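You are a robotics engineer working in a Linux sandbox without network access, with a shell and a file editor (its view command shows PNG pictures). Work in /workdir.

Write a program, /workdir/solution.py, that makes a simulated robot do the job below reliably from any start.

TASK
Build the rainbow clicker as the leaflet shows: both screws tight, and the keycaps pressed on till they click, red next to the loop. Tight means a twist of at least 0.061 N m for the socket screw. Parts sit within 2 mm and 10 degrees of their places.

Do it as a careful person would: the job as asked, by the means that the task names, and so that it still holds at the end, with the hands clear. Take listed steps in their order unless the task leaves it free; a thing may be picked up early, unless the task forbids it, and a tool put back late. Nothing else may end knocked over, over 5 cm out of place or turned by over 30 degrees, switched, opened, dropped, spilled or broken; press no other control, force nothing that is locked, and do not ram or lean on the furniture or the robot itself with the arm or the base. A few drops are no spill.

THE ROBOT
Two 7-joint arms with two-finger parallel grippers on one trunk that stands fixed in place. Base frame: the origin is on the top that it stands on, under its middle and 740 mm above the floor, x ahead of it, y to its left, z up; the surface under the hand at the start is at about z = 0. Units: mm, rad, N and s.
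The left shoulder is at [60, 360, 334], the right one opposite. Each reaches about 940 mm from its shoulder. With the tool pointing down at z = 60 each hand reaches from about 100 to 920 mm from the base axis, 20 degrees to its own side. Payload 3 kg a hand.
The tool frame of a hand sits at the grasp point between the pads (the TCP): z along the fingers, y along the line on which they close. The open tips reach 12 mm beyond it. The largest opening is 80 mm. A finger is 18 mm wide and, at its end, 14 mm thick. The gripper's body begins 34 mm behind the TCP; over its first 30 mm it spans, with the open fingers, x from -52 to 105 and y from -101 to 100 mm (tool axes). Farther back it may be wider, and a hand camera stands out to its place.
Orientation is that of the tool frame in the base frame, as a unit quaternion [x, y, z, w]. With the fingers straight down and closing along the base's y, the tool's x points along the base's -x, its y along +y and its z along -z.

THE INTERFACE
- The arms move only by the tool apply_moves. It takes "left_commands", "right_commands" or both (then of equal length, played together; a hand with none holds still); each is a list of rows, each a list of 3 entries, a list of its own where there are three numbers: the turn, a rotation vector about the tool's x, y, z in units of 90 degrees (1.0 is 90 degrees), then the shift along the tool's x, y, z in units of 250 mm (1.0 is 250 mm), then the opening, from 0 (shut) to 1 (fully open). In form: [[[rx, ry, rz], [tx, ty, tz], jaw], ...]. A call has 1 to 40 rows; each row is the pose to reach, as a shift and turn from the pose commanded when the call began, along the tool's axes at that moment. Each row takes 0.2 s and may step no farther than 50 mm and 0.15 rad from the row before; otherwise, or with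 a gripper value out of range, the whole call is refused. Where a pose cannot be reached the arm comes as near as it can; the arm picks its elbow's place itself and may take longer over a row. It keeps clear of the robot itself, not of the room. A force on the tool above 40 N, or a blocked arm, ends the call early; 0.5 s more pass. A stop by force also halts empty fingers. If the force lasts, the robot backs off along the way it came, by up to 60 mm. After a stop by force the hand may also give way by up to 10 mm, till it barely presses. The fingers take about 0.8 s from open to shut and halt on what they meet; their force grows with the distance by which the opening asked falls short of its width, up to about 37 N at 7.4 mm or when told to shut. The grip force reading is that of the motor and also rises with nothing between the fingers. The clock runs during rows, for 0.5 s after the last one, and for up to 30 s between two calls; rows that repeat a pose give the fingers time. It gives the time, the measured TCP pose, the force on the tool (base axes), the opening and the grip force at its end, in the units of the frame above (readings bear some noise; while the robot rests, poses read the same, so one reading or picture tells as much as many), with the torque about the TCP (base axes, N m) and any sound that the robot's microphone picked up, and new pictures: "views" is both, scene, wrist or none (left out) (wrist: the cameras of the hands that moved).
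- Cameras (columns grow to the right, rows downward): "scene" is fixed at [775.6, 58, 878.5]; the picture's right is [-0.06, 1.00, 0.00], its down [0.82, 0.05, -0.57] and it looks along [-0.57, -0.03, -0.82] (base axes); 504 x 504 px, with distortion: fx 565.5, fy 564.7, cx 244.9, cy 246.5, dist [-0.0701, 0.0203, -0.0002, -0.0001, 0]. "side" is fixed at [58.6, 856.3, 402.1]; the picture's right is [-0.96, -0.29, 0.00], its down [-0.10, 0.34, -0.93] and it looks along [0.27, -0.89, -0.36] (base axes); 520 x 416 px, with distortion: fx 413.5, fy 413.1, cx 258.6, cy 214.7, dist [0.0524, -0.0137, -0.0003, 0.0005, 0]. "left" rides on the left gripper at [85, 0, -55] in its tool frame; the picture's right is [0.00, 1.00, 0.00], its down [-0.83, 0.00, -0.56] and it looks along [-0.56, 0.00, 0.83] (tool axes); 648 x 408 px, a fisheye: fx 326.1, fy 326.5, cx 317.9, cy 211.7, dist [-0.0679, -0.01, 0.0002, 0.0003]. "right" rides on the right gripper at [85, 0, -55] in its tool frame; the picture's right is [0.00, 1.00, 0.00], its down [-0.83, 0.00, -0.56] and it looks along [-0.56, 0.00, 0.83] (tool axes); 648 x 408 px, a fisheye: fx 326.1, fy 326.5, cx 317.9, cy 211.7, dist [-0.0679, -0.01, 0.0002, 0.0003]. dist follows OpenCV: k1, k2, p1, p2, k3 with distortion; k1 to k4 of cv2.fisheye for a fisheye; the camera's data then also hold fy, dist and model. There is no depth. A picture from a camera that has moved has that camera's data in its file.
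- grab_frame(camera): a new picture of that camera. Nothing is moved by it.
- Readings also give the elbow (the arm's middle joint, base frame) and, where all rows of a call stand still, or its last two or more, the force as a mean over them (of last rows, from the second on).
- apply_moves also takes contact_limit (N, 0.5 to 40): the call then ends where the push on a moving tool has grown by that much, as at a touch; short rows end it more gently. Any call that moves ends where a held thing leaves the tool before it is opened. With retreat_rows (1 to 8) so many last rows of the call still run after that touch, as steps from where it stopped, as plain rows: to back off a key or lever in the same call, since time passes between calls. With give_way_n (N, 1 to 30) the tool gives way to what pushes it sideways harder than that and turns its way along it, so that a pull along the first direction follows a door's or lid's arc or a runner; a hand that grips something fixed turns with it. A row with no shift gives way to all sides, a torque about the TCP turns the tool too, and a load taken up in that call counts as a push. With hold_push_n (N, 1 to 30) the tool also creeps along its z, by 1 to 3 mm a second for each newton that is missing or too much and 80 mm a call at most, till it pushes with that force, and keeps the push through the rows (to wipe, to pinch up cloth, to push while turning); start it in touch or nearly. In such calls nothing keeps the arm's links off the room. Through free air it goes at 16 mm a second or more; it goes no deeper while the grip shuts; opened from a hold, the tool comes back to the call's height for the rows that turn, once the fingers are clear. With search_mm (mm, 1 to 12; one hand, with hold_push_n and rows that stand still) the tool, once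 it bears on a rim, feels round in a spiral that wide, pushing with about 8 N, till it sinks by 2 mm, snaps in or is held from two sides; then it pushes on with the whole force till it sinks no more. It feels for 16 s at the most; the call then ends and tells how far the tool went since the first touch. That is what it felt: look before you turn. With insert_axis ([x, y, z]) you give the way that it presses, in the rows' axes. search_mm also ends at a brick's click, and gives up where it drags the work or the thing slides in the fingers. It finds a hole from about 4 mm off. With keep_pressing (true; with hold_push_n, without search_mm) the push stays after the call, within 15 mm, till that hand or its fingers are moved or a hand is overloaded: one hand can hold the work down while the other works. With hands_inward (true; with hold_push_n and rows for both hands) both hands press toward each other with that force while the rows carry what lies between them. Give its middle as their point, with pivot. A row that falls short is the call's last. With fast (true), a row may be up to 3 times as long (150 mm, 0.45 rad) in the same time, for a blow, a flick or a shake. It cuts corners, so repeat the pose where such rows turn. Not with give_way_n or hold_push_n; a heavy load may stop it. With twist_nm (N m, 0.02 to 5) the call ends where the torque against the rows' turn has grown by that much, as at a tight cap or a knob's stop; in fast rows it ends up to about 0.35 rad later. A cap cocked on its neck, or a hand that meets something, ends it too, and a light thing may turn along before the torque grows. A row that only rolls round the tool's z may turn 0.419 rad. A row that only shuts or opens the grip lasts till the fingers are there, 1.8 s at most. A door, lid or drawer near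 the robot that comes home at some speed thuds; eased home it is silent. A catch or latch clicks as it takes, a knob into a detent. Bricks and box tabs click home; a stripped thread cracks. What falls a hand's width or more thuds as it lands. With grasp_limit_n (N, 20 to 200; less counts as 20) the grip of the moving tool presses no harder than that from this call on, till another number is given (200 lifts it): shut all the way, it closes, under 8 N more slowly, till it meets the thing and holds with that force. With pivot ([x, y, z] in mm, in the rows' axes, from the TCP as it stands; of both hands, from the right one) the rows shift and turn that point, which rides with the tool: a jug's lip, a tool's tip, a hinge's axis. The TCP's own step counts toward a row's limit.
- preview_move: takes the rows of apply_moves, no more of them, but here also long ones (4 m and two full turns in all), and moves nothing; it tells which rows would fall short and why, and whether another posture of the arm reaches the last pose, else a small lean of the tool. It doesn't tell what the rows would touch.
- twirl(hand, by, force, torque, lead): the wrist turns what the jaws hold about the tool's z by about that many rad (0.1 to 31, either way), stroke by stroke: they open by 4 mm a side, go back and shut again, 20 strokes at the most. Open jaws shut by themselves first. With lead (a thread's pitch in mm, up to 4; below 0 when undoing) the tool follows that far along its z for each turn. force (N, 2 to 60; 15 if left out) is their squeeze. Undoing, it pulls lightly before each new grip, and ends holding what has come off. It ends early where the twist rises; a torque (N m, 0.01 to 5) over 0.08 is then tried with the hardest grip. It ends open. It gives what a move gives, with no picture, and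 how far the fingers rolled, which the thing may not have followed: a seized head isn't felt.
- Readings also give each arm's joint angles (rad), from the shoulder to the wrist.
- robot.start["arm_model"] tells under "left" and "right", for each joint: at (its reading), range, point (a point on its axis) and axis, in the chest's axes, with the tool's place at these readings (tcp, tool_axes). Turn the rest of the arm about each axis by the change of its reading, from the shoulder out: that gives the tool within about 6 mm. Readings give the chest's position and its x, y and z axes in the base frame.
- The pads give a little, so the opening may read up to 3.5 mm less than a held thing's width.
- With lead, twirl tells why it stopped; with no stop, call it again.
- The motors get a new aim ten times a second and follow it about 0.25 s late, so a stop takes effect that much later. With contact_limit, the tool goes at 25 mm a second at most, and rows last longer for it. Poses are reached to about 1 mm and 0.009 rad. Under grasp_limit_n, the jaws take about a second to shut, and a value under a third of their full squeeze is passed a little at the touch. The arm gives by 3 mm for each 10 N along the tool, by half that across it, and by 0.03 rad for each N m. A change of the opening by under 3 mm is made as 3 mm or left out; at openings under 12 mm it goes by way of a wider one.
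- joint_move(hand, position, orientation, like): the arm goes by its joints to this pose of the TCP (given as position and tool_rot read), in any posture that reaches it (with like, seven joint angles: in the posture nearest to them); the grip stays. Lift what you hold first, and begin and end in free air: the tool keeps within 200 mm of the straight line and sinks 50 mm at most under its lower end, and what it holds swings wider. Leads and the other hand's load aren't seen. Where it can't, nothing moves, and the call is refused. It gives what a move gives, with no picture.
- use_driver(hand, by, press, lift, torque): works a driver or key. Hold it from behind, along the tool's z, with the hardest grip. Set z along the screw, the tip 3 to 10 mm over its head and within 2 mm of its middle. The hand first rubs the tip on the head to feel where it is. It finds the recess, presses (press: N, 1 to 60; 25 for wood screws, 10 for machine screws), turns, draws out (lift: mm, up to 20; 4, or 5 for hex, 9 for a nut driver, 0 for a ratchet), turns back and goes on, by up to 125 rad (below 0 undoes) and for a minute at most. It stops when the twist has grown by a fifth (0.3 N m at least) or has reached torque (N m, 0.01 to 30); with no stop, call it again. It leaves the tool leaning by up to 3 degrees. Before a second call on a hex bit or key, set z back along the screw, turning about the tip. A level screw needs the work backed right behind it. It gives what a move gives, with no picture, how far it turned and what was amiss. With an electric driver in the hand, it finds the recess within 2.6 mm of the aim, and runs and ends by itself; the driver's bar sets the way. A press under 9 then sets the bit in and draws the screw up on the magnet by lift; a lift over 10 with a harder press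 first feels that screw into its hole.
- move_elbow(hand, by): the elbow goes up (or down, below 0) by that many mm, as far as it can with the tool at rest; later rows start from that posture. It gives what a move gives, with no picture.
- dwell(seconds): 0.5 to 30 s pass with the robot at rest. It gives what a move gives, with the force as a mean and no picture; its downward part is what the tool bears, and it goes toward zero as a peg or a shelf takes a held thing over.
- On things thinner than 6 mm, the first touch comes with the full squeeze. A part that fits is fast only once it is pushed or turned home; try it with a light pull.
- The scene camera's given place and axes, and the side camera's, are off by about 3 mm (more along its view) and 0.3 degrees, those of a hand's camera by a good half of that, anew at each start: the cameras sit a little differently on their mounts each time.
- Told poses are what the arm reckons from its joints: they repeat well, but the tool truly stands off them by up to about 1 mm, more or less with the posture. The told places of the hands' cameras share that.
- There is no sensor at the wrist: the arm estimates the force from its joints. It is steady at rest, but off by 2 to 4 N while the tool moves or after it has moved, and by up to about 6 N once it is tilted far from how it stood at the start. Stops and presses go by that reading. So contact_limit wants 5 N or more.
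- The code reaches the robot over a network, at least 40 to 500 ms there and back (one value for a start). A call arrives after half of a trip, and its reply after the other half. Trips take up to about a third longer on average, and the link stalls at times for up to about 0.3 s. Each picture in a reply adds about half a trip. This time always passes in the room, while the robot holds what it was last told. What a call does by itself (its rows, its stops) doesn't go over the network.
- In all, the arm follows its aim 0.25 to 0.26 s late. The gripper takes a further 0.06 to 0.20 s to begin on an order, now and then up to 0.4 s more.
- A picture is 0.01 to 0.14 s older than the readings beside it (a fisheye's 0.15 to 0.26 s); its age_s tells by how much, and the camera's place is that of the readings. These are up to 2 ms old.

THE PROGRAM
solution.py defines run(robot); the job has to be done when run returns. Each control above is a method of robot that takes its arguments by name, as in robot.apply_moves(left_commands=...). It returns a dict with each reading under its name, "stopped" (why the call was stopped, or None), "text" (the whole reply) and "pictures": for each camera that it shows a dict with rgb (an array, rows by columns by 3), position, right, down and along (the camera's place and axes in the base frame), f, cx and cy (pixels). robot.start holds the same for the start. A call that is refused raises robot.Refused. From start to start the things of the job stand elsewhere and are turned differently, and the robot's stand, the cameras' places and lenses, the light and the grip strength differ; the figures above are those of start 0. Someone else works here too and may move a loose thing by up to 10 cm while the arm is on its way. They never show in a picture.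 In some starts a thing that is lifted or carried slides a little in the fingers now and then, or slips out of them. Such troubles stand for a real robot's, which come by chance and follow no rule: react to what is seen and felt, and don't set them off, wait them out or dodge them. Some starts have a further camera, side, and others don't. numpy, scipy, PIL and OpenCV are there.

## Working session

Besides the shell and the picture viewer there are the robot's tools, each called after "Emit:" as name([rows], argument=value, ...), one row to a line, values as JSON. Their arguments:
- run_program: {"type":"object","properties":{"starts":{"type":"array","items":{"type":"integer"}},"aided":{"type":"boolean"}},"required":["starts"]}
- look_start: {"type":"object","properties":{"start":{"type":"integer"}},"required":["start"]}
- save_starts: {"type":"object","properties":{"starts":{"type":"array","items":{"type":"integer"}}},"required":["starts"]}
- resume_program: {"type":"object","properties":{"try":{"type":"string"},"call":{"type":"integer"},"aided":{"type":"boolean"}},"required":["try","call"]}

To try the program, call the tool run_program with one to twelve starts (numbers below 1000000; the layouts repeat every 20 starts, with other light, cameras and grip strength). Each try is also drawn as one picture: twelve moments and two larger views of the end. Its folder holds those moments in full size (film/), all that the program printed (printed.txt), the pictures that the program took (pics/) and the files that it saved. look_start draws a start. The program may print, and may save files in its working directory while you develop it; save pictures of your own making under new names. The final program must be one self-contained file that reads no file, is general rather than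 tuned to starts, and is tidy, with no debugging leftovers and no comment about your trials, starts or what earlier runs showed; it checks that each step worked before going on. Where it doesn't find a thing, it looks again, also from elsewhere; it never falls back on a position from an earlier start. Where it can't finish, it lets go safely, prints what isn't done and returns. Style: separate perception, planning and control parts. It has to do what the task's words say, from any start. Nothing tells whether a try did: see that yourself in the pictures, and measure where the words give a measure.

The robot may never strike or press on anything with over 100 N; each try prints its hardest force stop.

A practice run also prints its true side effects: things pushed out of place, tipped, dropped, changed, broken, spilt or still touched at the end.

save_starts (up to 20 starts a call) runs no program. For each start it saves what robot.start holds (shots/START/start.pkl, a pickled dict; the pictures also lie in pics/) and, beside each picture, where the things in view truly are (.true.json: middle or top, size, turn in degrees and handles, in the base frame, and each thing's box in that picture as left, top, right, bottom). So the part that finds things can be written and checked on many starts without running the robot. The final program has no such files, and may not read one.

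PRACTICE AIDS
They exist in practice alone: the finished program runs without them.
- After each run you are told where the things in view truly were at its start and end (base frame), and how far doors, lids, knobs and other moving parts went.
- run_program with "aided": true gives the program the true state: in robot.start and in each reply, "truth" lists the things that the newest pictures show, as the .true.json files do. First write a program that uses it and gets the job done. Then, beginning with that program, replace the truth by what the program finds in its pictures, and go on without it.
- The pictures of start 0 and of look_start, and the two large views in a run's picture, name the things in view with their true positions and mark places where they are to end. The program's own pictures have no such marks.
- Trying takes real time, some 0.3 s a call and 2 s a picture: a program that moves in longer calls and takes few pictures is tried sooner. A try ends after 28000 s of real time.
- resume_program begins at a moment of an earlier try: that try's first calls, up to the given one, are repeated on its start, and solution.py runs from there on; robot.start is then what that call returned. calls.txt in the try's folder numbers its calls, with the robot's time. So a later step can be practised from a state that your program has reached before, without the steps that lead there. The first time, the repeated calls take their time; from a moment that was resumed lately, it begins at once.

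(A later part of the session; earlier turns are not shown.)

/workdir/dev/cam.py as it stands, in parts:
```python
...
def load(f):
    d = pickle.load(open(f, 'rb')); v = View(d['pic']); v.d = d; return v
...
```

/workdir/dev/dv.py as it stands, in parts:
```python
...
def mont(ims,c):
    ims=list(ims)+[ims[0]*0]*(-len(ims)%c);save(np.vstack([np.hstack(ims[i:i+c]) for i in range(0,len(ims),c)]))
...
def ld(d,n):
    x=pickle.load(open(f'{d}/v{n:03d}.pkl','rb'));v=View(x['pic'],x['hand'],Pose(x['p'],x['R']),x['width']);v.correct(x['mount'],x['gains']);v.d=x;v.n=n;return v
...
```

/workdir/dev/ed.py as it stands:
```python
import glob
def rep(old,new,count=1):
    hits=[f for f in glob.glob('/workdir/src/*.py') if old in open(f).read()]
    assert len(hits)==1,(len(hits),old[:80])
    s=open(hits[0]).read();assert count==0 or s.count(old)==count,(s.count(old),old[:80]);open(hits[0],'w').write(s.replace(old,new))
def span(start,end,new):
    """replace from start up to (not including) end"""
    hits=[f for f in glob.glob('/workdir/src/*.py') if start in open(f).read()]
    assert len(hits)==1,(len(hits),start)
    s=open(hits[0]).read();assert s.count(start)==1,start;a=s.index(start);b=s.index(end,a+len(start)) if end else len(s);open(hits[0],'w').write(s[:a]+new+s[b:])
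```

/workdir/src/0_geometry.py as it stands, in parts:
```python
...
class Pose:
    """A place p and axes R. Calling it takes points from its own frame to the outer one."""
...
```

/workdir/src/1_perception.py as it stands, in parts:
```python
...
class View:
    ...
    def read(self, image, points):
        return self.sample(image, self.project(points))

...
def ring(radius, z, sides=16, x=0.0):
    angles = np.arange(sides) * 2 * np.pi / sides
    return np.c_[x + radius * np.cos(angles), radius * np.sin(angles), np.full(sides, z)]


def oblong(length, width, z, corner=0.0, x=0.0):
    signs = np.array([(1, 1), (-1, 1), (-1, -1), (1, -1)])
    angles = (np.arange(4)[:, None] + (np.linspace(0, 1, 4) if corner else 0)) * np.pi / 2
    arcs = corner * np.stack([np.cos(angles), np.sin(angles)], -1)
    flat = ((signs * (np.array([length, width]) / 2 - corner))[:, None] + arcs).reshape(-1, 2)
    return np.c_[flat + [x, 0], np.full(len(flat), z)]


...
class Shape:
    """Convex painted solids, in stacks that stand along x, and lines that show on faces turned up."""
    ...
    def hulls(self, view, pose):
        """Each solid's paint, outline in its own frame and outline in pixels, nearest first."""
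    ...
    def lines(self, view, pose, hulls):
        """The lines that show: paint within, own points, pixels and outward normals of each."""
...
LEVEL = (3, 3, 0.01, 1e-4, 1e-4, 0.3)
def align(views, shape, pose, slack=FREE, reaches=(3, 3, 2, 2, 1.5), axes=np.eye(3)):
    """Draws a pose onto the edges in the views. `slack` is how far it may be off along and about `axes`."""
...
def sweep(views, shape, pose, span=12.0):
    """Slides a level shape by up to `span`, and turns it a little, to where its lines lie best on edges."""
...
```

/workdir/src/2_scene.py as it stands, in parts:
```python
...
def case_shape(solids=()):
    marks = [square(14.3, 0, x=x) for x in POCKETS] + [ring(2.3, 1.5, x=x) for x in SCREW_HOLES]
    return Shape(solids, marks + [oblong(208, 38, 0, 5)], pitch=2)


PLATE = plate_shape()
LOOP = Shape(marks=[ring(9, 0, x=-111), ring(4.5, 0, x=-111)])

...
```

```bash
cd /workdir && cut -c1-260 runs/009_start0/log.txt | head -14; echo; cut -c1-200 runs/012_start0/log.txt | head -40; sed -n '/^def run/,$p' runs/012_start0/solution.py | head -30
```

```text
    [274.6, 123.2, 54.4] F[-0.7, -2.0, 0.6] w7.0 g37.0 
    [274.6, 123.0, 52.5] F[-1.3, -1.3, 0.4] w7.0 g37.1 
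    [274.6, 123.3, 50.9] F[-0.6, -1.9, -0.2] w7.0 g37.2 
    [274.8, 123.3, 49.8] F[-2.1, -2.0, 0.8] w7.0 g36.7 
    [274.9, 123.4, 48.4] F[-0.6, -1.9, -0.2] w7.0 g36.6 
    [274.7, 123.5, 46.6] F[0.2, -1.1, 0.3] w7.0 g36.8 
    [274.9, 123.5, 46.2] F[0.9, 1.0, 6.9] w7.0 g37.1 
[274.9, 123.5, 46.2] F[0.2, -0.3, 1.5] w7.0 g36.6  ([265.0, 122.0, 35.0], 45.0, 2)
[274.4, 123.2, 75.1] F[-0.1, 0.4, -2.0] w18.0 g0.0  ([265.0, 121.0, 32.0], 49.0, 0)
  fine 4 [-0.2  0.2 -0.4]
[426.5, -193.8, 93.2] F[2.1, 0.3, 1.0] w23.5 g36.8 
[426.5, -194.2, 170.0] F[0.7, 1.1, 0.2] w23.5 g37.0  ([427.0, -194.0, 138.0], -85.0, 1)
  fine 4 [-0.07 -0.38  0.  ]
[264.0, 121.7, 133.6] F[0.7, 0.5, 0.2] w23.5 g37.4  ([264.0, 122.0, 101.0], -85.0, 0) ([265.0, 121.0, 32.0], 49.0, 0)

[263.7, 120.8, 131.2] F[-0.6, 0.6, 0.6] w23.5 g37.0  [0.237, 0.421, 0.902, 2.299, -0.552, 0.644, -2.185]
  fine 1 [ 0.2  0.  -0.1]
push [264.5, 121.4, 123.8] F[0.6, -3.4, 14.5] w23.5 g37.4  [-0.33, 0.19, -0.07]
turn [264.7, 120.1, 120.1] F[0.2, -1.4, 4.3] w23.5 g36.4  [-0.29, 0.1, -0.09] 357.5
([264.0, 121.0, 88.0], -145.0, 0) ([264.0, 122.0, 30.0], -108.0, 0) 20.42663812637329
  fine 1 [-0.4 -0.9  0.2]
push [264.3, 120.6, 120.5] F[-1.2, 0.2, 7.8] w23.5 g36.8  [-0.27, 0.17, -0.05]
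turn [264.5, 120.2, 119.6] F[1.4, 0.6, 3.1] w23.5 g36.7  [-0.2, 0.04, -0.04] 370.1
([264.0, 121.0, 88.0], -145.0, 0) ([264.0, 121.0, 30.0], 13.0, 0) 40.92917251586914
  fine 1 [-0.3 -0.3  0.4]
push [263.9, 121.9, 120.1] F[-0.4, -0.3, 8.2] w23.5 g37.6  [-0.1, 0.08, -0.08]
turn [264.3, 120.9, 118.9] F[0.7, 0.7, 2.9] w23.5 g36.4  [-0.06, -0.02, -0.14] 382.6
([264.0, 122.0, 87.0], -145.0, 1) ([265.0, 122.0, 29.0], 133.0, 0) 63.283607721328735
  fine 1 [ 0.1 -0.7 -0.2]
push [264.8, 120.9, 122.3] F[-0.3, -3.7, 15.6] w23.5 g37.0  [-0.29, 0.12, -0.09]
turn [264.0, 120.8, 118.5] F[-0.3, 1.6, 4.8] w23.5 g36.7  [-0.03, 0.01, -0.11] 395.1
([264.0, 122.0, 87.0], -145.0, 0) ([264.0, 122.0, 29.0], -51.0, 0) 87.15746593475342
  fine 1 [-0.2  0.  -0.2]
push [264.5, 121.6, 118.7] F[-0.7, -1.8, 6.2] w23.5 g37.2  [-0.1, 0.09, -0.04]
turn [264.9, 120.9, 118.0] F[0.6, 1.5, 4.5] w23.5 g36.9  [-0.19, -0.04, -0.11] 407.7
([264.0, 122.0, 86.0], -145.0, 0) ([265.0, 122.0, 28.0], 73.0, 0) 109.9049174785614
  fine 1 [-0.1  0.9 -0.2]
push [264.0, 121.9, 118.3] F[0.8, -1.9, 6.0] w23.5 g36.7  [-0.05, 0.09, -0.04]
turn [265.1, 121.5, 117.3] F[2.4, -0.3, 4.1] w23.5 g37.3  [-0.03, 0.21, -0.07] 420.5
([264.0, 122.0, 86.0], -145.0, 0) ([265.0, 122.0, 28.0], -167.0, 0) 130.9673728942871
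  fine 1 [ 0.8 -0.5  0. ]
push [264.8, 121.7, 120.6] F[-0.5, -1.8, 13.5] w23.5 g36.9  [-0.57, 0.0, -0.15]
[264.6, 122.1, 117.7] F[-0.4, 0.6, 5.2] w23.5 g37.4  -0.08 -153
[264.9, 121.6, 117.7] F[-1.5, -0.3, 7.4] w23.5 g36.9  -0.08 -161
[265.0, 121.2, 117.4] F[-0.7, 0.4, 5.5] w23.5 g37.1  -0.08 -169
[265.1, 121.7, 117.5] F[-0.7, 0.5, 6.6] w23.5 g37.0  -0.06 -177
[264.5, 121.1, 117.4] F[0.7, 0.7, 4.4] w23.5 g36.9  0.03 175
([265.0, 122.0, 86.0], 55.0, 0) ([265.0, 122.0, 28.0], 152.0, 0)
[265.2, 122.1, 117.3] F[-0.1, -1.4, 6.4] w23.5 g36.9  -0.11 167
[264.8, 121.7, 117.2] F[-0.1, -0.3, 6.2] w23.5 g37.2  -0.09 159
[264.7, 121.8, 117.2] F[1.5, -0.4, 5.0] w23.5 g37.6  -0.08 151
[264.6, 121.6, 117.2] F[-0.3, 1.0, 6.0] w23.5 g37.2  -0.02 143
[265.0, 121.9, 117.1] F[-1.2, -1.5, 6.2] w23.5 g36.9  -0.13 135
([265.0, 122.0, 85.0], 15.0, 0) ([265.0, 122.0, 28.0], 113.0, 0)
[264.7, 121.3, 117.1] F[0.4, -0.5, 4.4] w23.5 g37.4  -0.06 127
def run(robot):
    L, R = arms(robot); R.jaw=0; t0=time.time()
    H=B(-94,0); H[:2]=[264.2,120.9]
    R.move(R.p+6*Z); R.move([*H[:2],131],pose(35)); 
    def roll(a,dz=0,step=.41,**kw):
        n=int(np.ceil(abs(a)/step)); return R.do([[[0,0,a*i/n/(np.pi/2)],[0,0,dz/250],0] for i in range(1,n+1)],**kw)
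    roll(-np.pi*.999); log(brief(R),R.get('joint angles'))
    z=126
    for i in range(6):
        fine(R,[*H[:2],z],pose(215),.45,2)
        r=R.do([[[0,0,0],[0,0,d/250],0] for d in (3,5,7)]); log('push',brief(R,r),r['right_torque'])
        r=roll(np.pi*4/3); log('turn',brief(R,r),r['right_torque'],r['time_s'])
        r=R.shot('q%d'%i); t=near(r,'socket screw',B(-94)); log(near(r,'hex screwdriver',R.p),t,time.time()-t0)
        z=R.p[2]+5
        R.do([[[0,0,0],[0,0,-7/250],0]]*2); roll(-np.pi*4/3)
    fine(R,[*H[:2],z],pose(215),.45,2)
    r=R.do([[[0,0,0],[0,0,d/250],0] for d in (3,5,7)]); log('push',brief(R,r),r['right_torque'])
    for i in range(30):
        r=roll(.14); log(brief(R,r),r['right_torque'][2],round(np.degrees(np.arctan2(-R.R[1,0],-R.R[0,0]))))
        if i%5==4: r2=R.shot('r0'); log(near(r2,'hex screwdriver',R.p),near(r2,'socket screw',B(-94)))
        if r.get('heard'): break
    r=R.shot('r0'); log(near(r,'hex screwdriver',R.p),near(r,'socket screw',B(-94)),time.time()-t0)
```

```bash
cd /workdir && cat > /tmp/e.py <<'EOF'
exec(open('dev/ed.py').read())
rep('''    return Shape(solids, marks + [oblong(208, 38, 0, 5)], pitch=2)''','''    pads = [oblong(20, 36, 1.5, 4, x) for x in (-93, 93)]
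    return Shape(solids, marks + pads + [oblong(208, 38, 0, 5)], pitch=2)''')
rep('LOOP = Shape(marks=[ring(9, 0, x=-111), ring(4.5, 0, x=-111)])','LOOP = Shape(marks=[ring(9.3, -0.5, x=-111), ring(4.3, -0.5, x=-111)])')
EOF
python /tmp/e.py && cat > /tmp/t.py <<'EOF'
exec(open('dev/dv.py').read())
d='runs/016_start0';F=[];f=open(d+'/fits.pkl','rb')
try:
    while 1:F.append(pickle.load(f))
except EOFError:pass
ims=[]
for m,fr,so,ma,pi,p,R in F:
    if fr!='measure_case' or m not in (55,63): continue
    v=ld(d,m);sh=case_shape();sh.solids=so;P=Pose(p,R)
    P=align([v],sh,sweep([v],sh,P),LEVEL,(2,2,1.5))
    box=(0,130,648,408);sc=2
    im=v.rgb[box[1]:box[3],box[0]:box[2]]
    im=np.clip(cv2.resize(im,None,fx=sc,fy=sc,interpolation=cv2.INTER_CUBIC),0,255).astype(np.uint8)
    for _,_,px,_ in sh.lines(v,P,sh.hulls(v,P)):
        for q in px: cv2.circle(im,tuple(np.int32(np.round((q-box[:2]+.5)*sc-.5))),1,(255,0,255),-1)
    ims.append(im[60:460])
mont(ims,1)
EOF
python /tmp/t.py
```

```text
(no output)
```

View /workdir/pics/a.png

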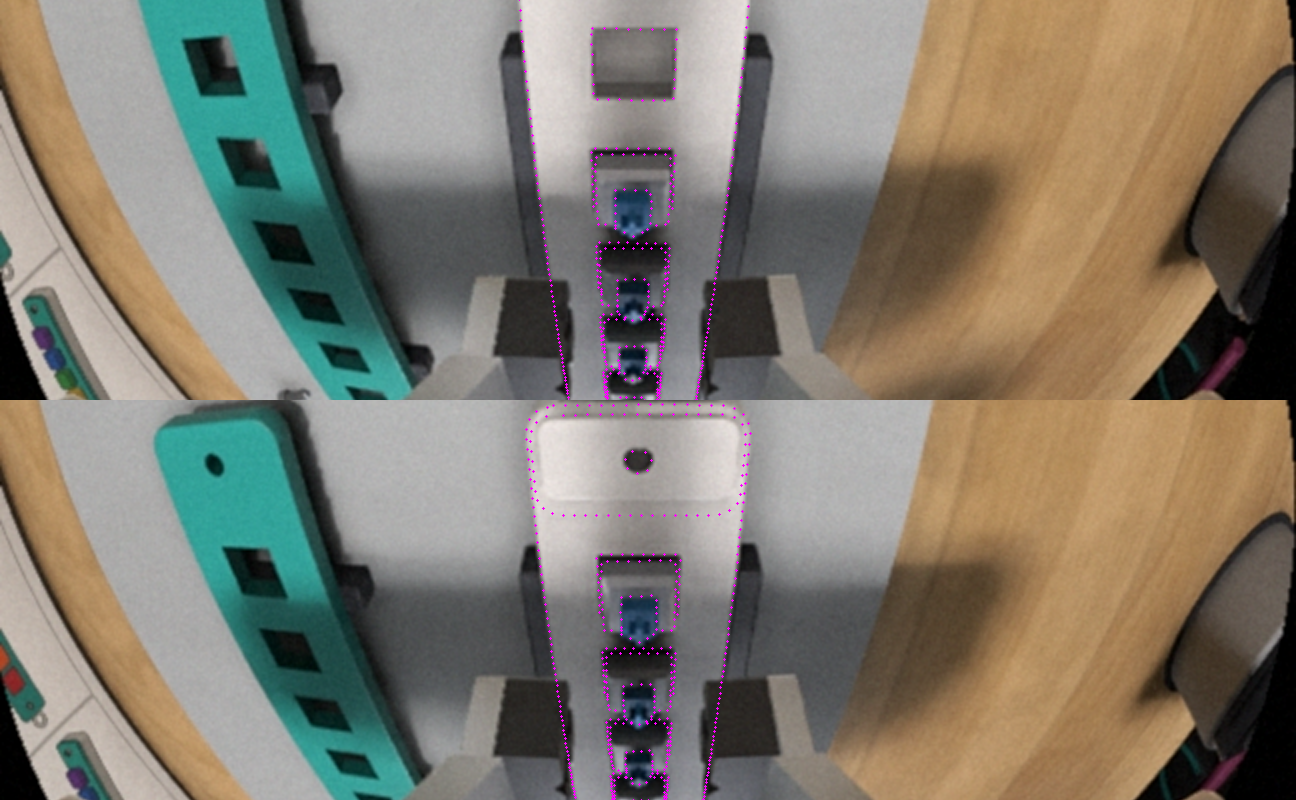

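```bash
cd /workdir && cut -c1-110 runs/012_start0/log.txt | tail -14; echo; cut -c1-900 runs/010_start0/log.txt | head -3; for r in 017 018; do echo == $r; cut -c1-160 runs/${r}_start0/log.txt 2>/dev/null | tail -22; done; grep -l use_driver runs/*/calls.txt; grep -h use_driver runs/*/calls.txt | head -3
```

```text
([265.0, 122.0, 85.0], -65.0, 0) ([265.0, 122.0, 27.0], 34.0, 0)
[264.6, 121.8, 117.1] F[3.2, -1.3, 5.2] w23.5 g36.7  0.13 47
[264.4, 121.4, 117.2] F[1.0, 0.6, 5.7] w23.5 g37.1  0.19 39
[265.2, 121.5, 117.0] F[1.4, 1.1, 6.2] w23.5 g37.0  0.2 31
[264.8, 121.1, 117.1] F[1.1, 0.1, 4.6] w23.5 g36.7  0.3 23
[265.3, 121.6, 117.0] F[1.3, 0.3, 6.4] w23.5 g37.2  0.25 16
([265.0, 122.0, 85.0], -104.0, 0) ([265.0, 122.0, 27.0], -4.0, 0)
[264.9, 121.3, 117.1] F[0.6, 1.4, 5.4] w23.5 g37.2  0.36 7
[264.9, 121.3, 117.1] F[2.3, 1.2, 4.8] w23.5 g37.3  0.44 0
[264.9, 121.2, 117.1] F[1.0, 1.4, 4.3] w23.5 g37.1  0.46 -8
[265.2, 121.1, 117.1] F[0.2, 1.9, 4.8] w23.5 g36.8  0.61 -16
[264.3, 121.3, 117.2] F[2.7, 1.4, 5.2] w23.5 g36.9  0.69 -24
([264.0, 122.0, 85.0], -144.0, 1) ([265.0, 122.0, 28.0], -43.0, 1)
([264.0, 122.0, 85.0], -144.0, 1) ([265.0, 122.0, 28.0], -43.0, 1) 238.72476315498352

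  fine 0 [ 0.13  0.04 -0.2 ]
[0.808, 0.276, 0.349, 2.321, -0.161, 0.56, 0.677]
[263.8, 119.2, 126.1] F[0.3, 1.5, 0.5] w23.5 g37.5 {'turned': 2.793}
== 017
   0.0 [165.9 188.9  40.6] y54.2 t135.9 [-0.41 -0.49  2.09  2.96  0.04  0.6  -0.65] [-2.86 -1.73 -2.86  0.1  -2.86 -0.58 -3.65] [2.86 1.73 2.86 3.04 2.86 3.12 2
 441.4 [165.8 188.9  38.3] y54.1 t136.0 [-1.8 -1.2 -0.4] [ 0.15 -0.19 -0.04] [-0.43 -0.5   2.1   2.96  0.04  0.59 -0.65]
 442.4 [165.9 188.9  36.2] y54.2 t135.9 [-2.1 -1.1  0.3] [ 0.19 -0.32  0.26] [-0.45 -0.51  2.12  2.96  0.05  0.58 -0.65]
 443.3 [165.6 189.   34.3] y54.2 t135.9 [-1.1 -0.9  0. ] [ 0.14 -0.11  0.07] [-0.46 -0.51  2.14  2.95  0.05  0.58 -0.66]
 444.3 [165.9 189.1  32.1] y54.1 t136.0 [ 0.2 -1.1  0. ] [ 0.13 -0.06  0.24] [-0.47 -0.52  2.16  2.95  0.06  0.57 -0.66]
 445.2 [165.6 189.   30.7] y54.1 t136.0 [ 0.7 -1.6 -0.5] [0.36 0.07 0.19] [-0.49 -0.52  2.17  2.95  0.07  0.56 -0.66]
 446.2 [165.5 188.9  28.6] y54.2 t136.0 [-0.3 -1.   0.4] [ 0.27 -0.01  0.21] [-0.5  -0.53  2.19  2.94  0.07  0.56 -0.66]
 447.2 [165.7 188.9  26.3] y54.3 t136.0 [-0.5 -1.3  0.7] [ 0.11 -0.24  0.  ] [-0.51 -0.54  2.2   2.94  0.07  0.55 -0.66]
 448.1 [165.5 189.   24.4] y54.2 t136.0 [-0.5 -0.7  0.6] [ 0.04 -0.11  0.13] [-0.53 -0.54  2.22  2.94  0.08  0.55 -0.66]
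 449.1 [165.4 189.   22.3] y54.2 t136.0 [-2.3  0.7  0. ] [ 0.07 -0.33 -0.07] [-0.54 -0.55  2.23  2.94  0.09  0.54 -0.66]
 450.1 [165.6 188.9  20.7] y54.2 t136.0 [-1.4  0.8  0.9] [-0.18 -0.18 -0.13] [-0.55 -0.55  2.24  2.93  0.09  0.54 -0.66]
 451.0 [165.5 188.9  19.1] y54.1 t136.0 [-1.4  0.1  1.1] [ 0.07 -0.13  0.05] [-0.56 -0.56  2.26  2.93  0.09  0.53 -0.66]
 452.0 [165.6 188.8  16.7] y54.1 t136.0 [-1.5 -0.6  0.6] [ 0.13  0.03 -0.01] [-0.57 -0.56  2.27  2.93  0.1   0.53 -0.67]
 452.9 [165.5 189.1  14.7] y54.1 t136.0 [-0.9  0.4  3. ] [-0.33  0.1   0.03] [-0.58 -0.57  2.29  2.92  0.1   0.52 -0.67]
 453.9 [165.3 188.9  14.5] y54.6 t135.9 [-1.   1.7 12.5] [-0.39 -0.03 -0.09] [-0.58 -0.57  2.29  2.92  0.1   0.52 -0.66]
== 018
 442.5 time_s: 442.5
left_position: [166.1, 189.3, 15.1]
left_tool_rot: [0.823, 0.426, 0.335, -0.171]
left_contact_force: [-1.3, -1.2, 0.1]
left_torque: [0.08, -0.27, 0.15]
left_grip_width: 30.0
left_finger_force: 0.0
left_joint angles: [-0.574, -0.576, 2.283, 2.929, 0.103, 0.513, -0.653]
left_elbow: [-87.9, 190.0, 570.0]
right_position: [381.6, -538.5, 432.2]
right_tool_rot: [0.0, 1.0, -0.002, -0.001]
right_contact_force: [1.0, 0.2, 0.7]
right_torque: [-0.05, 0.04, -0.05]
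right_grip_width: 21.8
right_finger_force: 0.1
right_joint angles: [-0.641, -0.613, 0.106, 2.395, 0.059, 1.358, -0.565]
right_elbow: [-27.1, -284.0, 640.0]
left joints allow a turn about the tool's z of: [3.491, -3.491]
chest position: [0.1, 0.0, 333.9]
chest axes: [[1.0, 0.0, 0.0], [0.0, 1.0, 0.0], [0.0, 0.0, 1.0]]
stops so far: 1, the hardest at 40 N
stopped in row 4 (left hand): the force on the tool passed its limit at 40 N (the readings are from after the stop); the commanded pose is now the measured one
runs/009_start0/calls.txt
runs/010_start0/calls.txt
runs/011_start0/calls.txt
runs/012_start0/calls.txt
230 343.7 s use_driver
230 343.7 s use_driver
234 397.1 s use_driver
```

```bash
cd /workdir && grep -l -i "snap" runs/*/log.txt; f=$(grep -l -i "snap" runs/*/log.txt | tail -1); grep -n -i -B14 -A6 "snap" $f | cut -c1-170 | head -50
```

```text
runs/010_start0/log.txt
29-    [266.1, 92.9, 55.0] F[0.9, -1.2, 0.9] w21.2 g37.4 
30-    [266.0, 92.8, 53.8] F[-0.5, 0.3, 0.7] w21.2 g37.3 
31-    [266.1, 92.8, 52.9] F[0.4, -0.3, 1.8] w21.2 g37.2 
32-    [265.9, 92.7, 51.6] F[-0.2, -0.6, 0.5] w21.2 g37.4 
33-    [266.2, 92.7, 50.7] F[0.4, -0.7, 2.0] w21.2 g37.1 
34-    [266.1, 92.6, 50.0] F[1.3, 0.1, 2.5] w21.2 g37.3 
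35-    [266.2, 92.9, 49.9] F[1.2, -1.1, 5.0] w21.2 g36.5 
36-    [266.3, 93.0, 49.8] F[0.9, -1.9, 7.4] w21.2 g36.9 
37-    [266.4, 93.3, 49.9] F[0.6, -2.7, 10.0] w21.2 g36.5 
38-    [266.6, 93.4, 49.9] F[0.1, -4.0, 12.7] w21.2 g36.4 
39-    [266.7, 93.5, 49.8] F[1.7, -4.7, 14.9] w21.2 g37.4 
40-    [266.7, 93.6, 49.8] F[1.3, -5.7, 17.5] w21.2 g37.1 
41-    [266.7, 93.7, 49.7] F[0.9, -6.7, 20.1] w21.2 g37.3 
42-    [266.8, 93.7, 49.6] F[0.6, -4.8, 21.8] w21.2 g36.7 
43:    [266.6, 93.4, 48.5] F[-0.3, -5.7, 22.5] w21.2 g36.8 {'heard': 'snap'}
44-    [266.7, 93.5, 48.5] F[-0.2, -8.6, 25.4] w21.2 g36.9 
45-    [266.8, 93.6, 48.5] F[0.0, -8.3, 25.3] w21.2 g37.5 
46:[266.7, 93.3, 48.6] F[2.1, -0.8, 9.1] w21.2 g36.8 {'turned': 3.526, 'heard': 'snap'}
47-[265.9, 93.1, 65.9] F[0.8, -0.1, 1.1] w32.2 g0.0  ([267.0, 94.0, 41.0], 5.0, 0) 472.2940835952759
```

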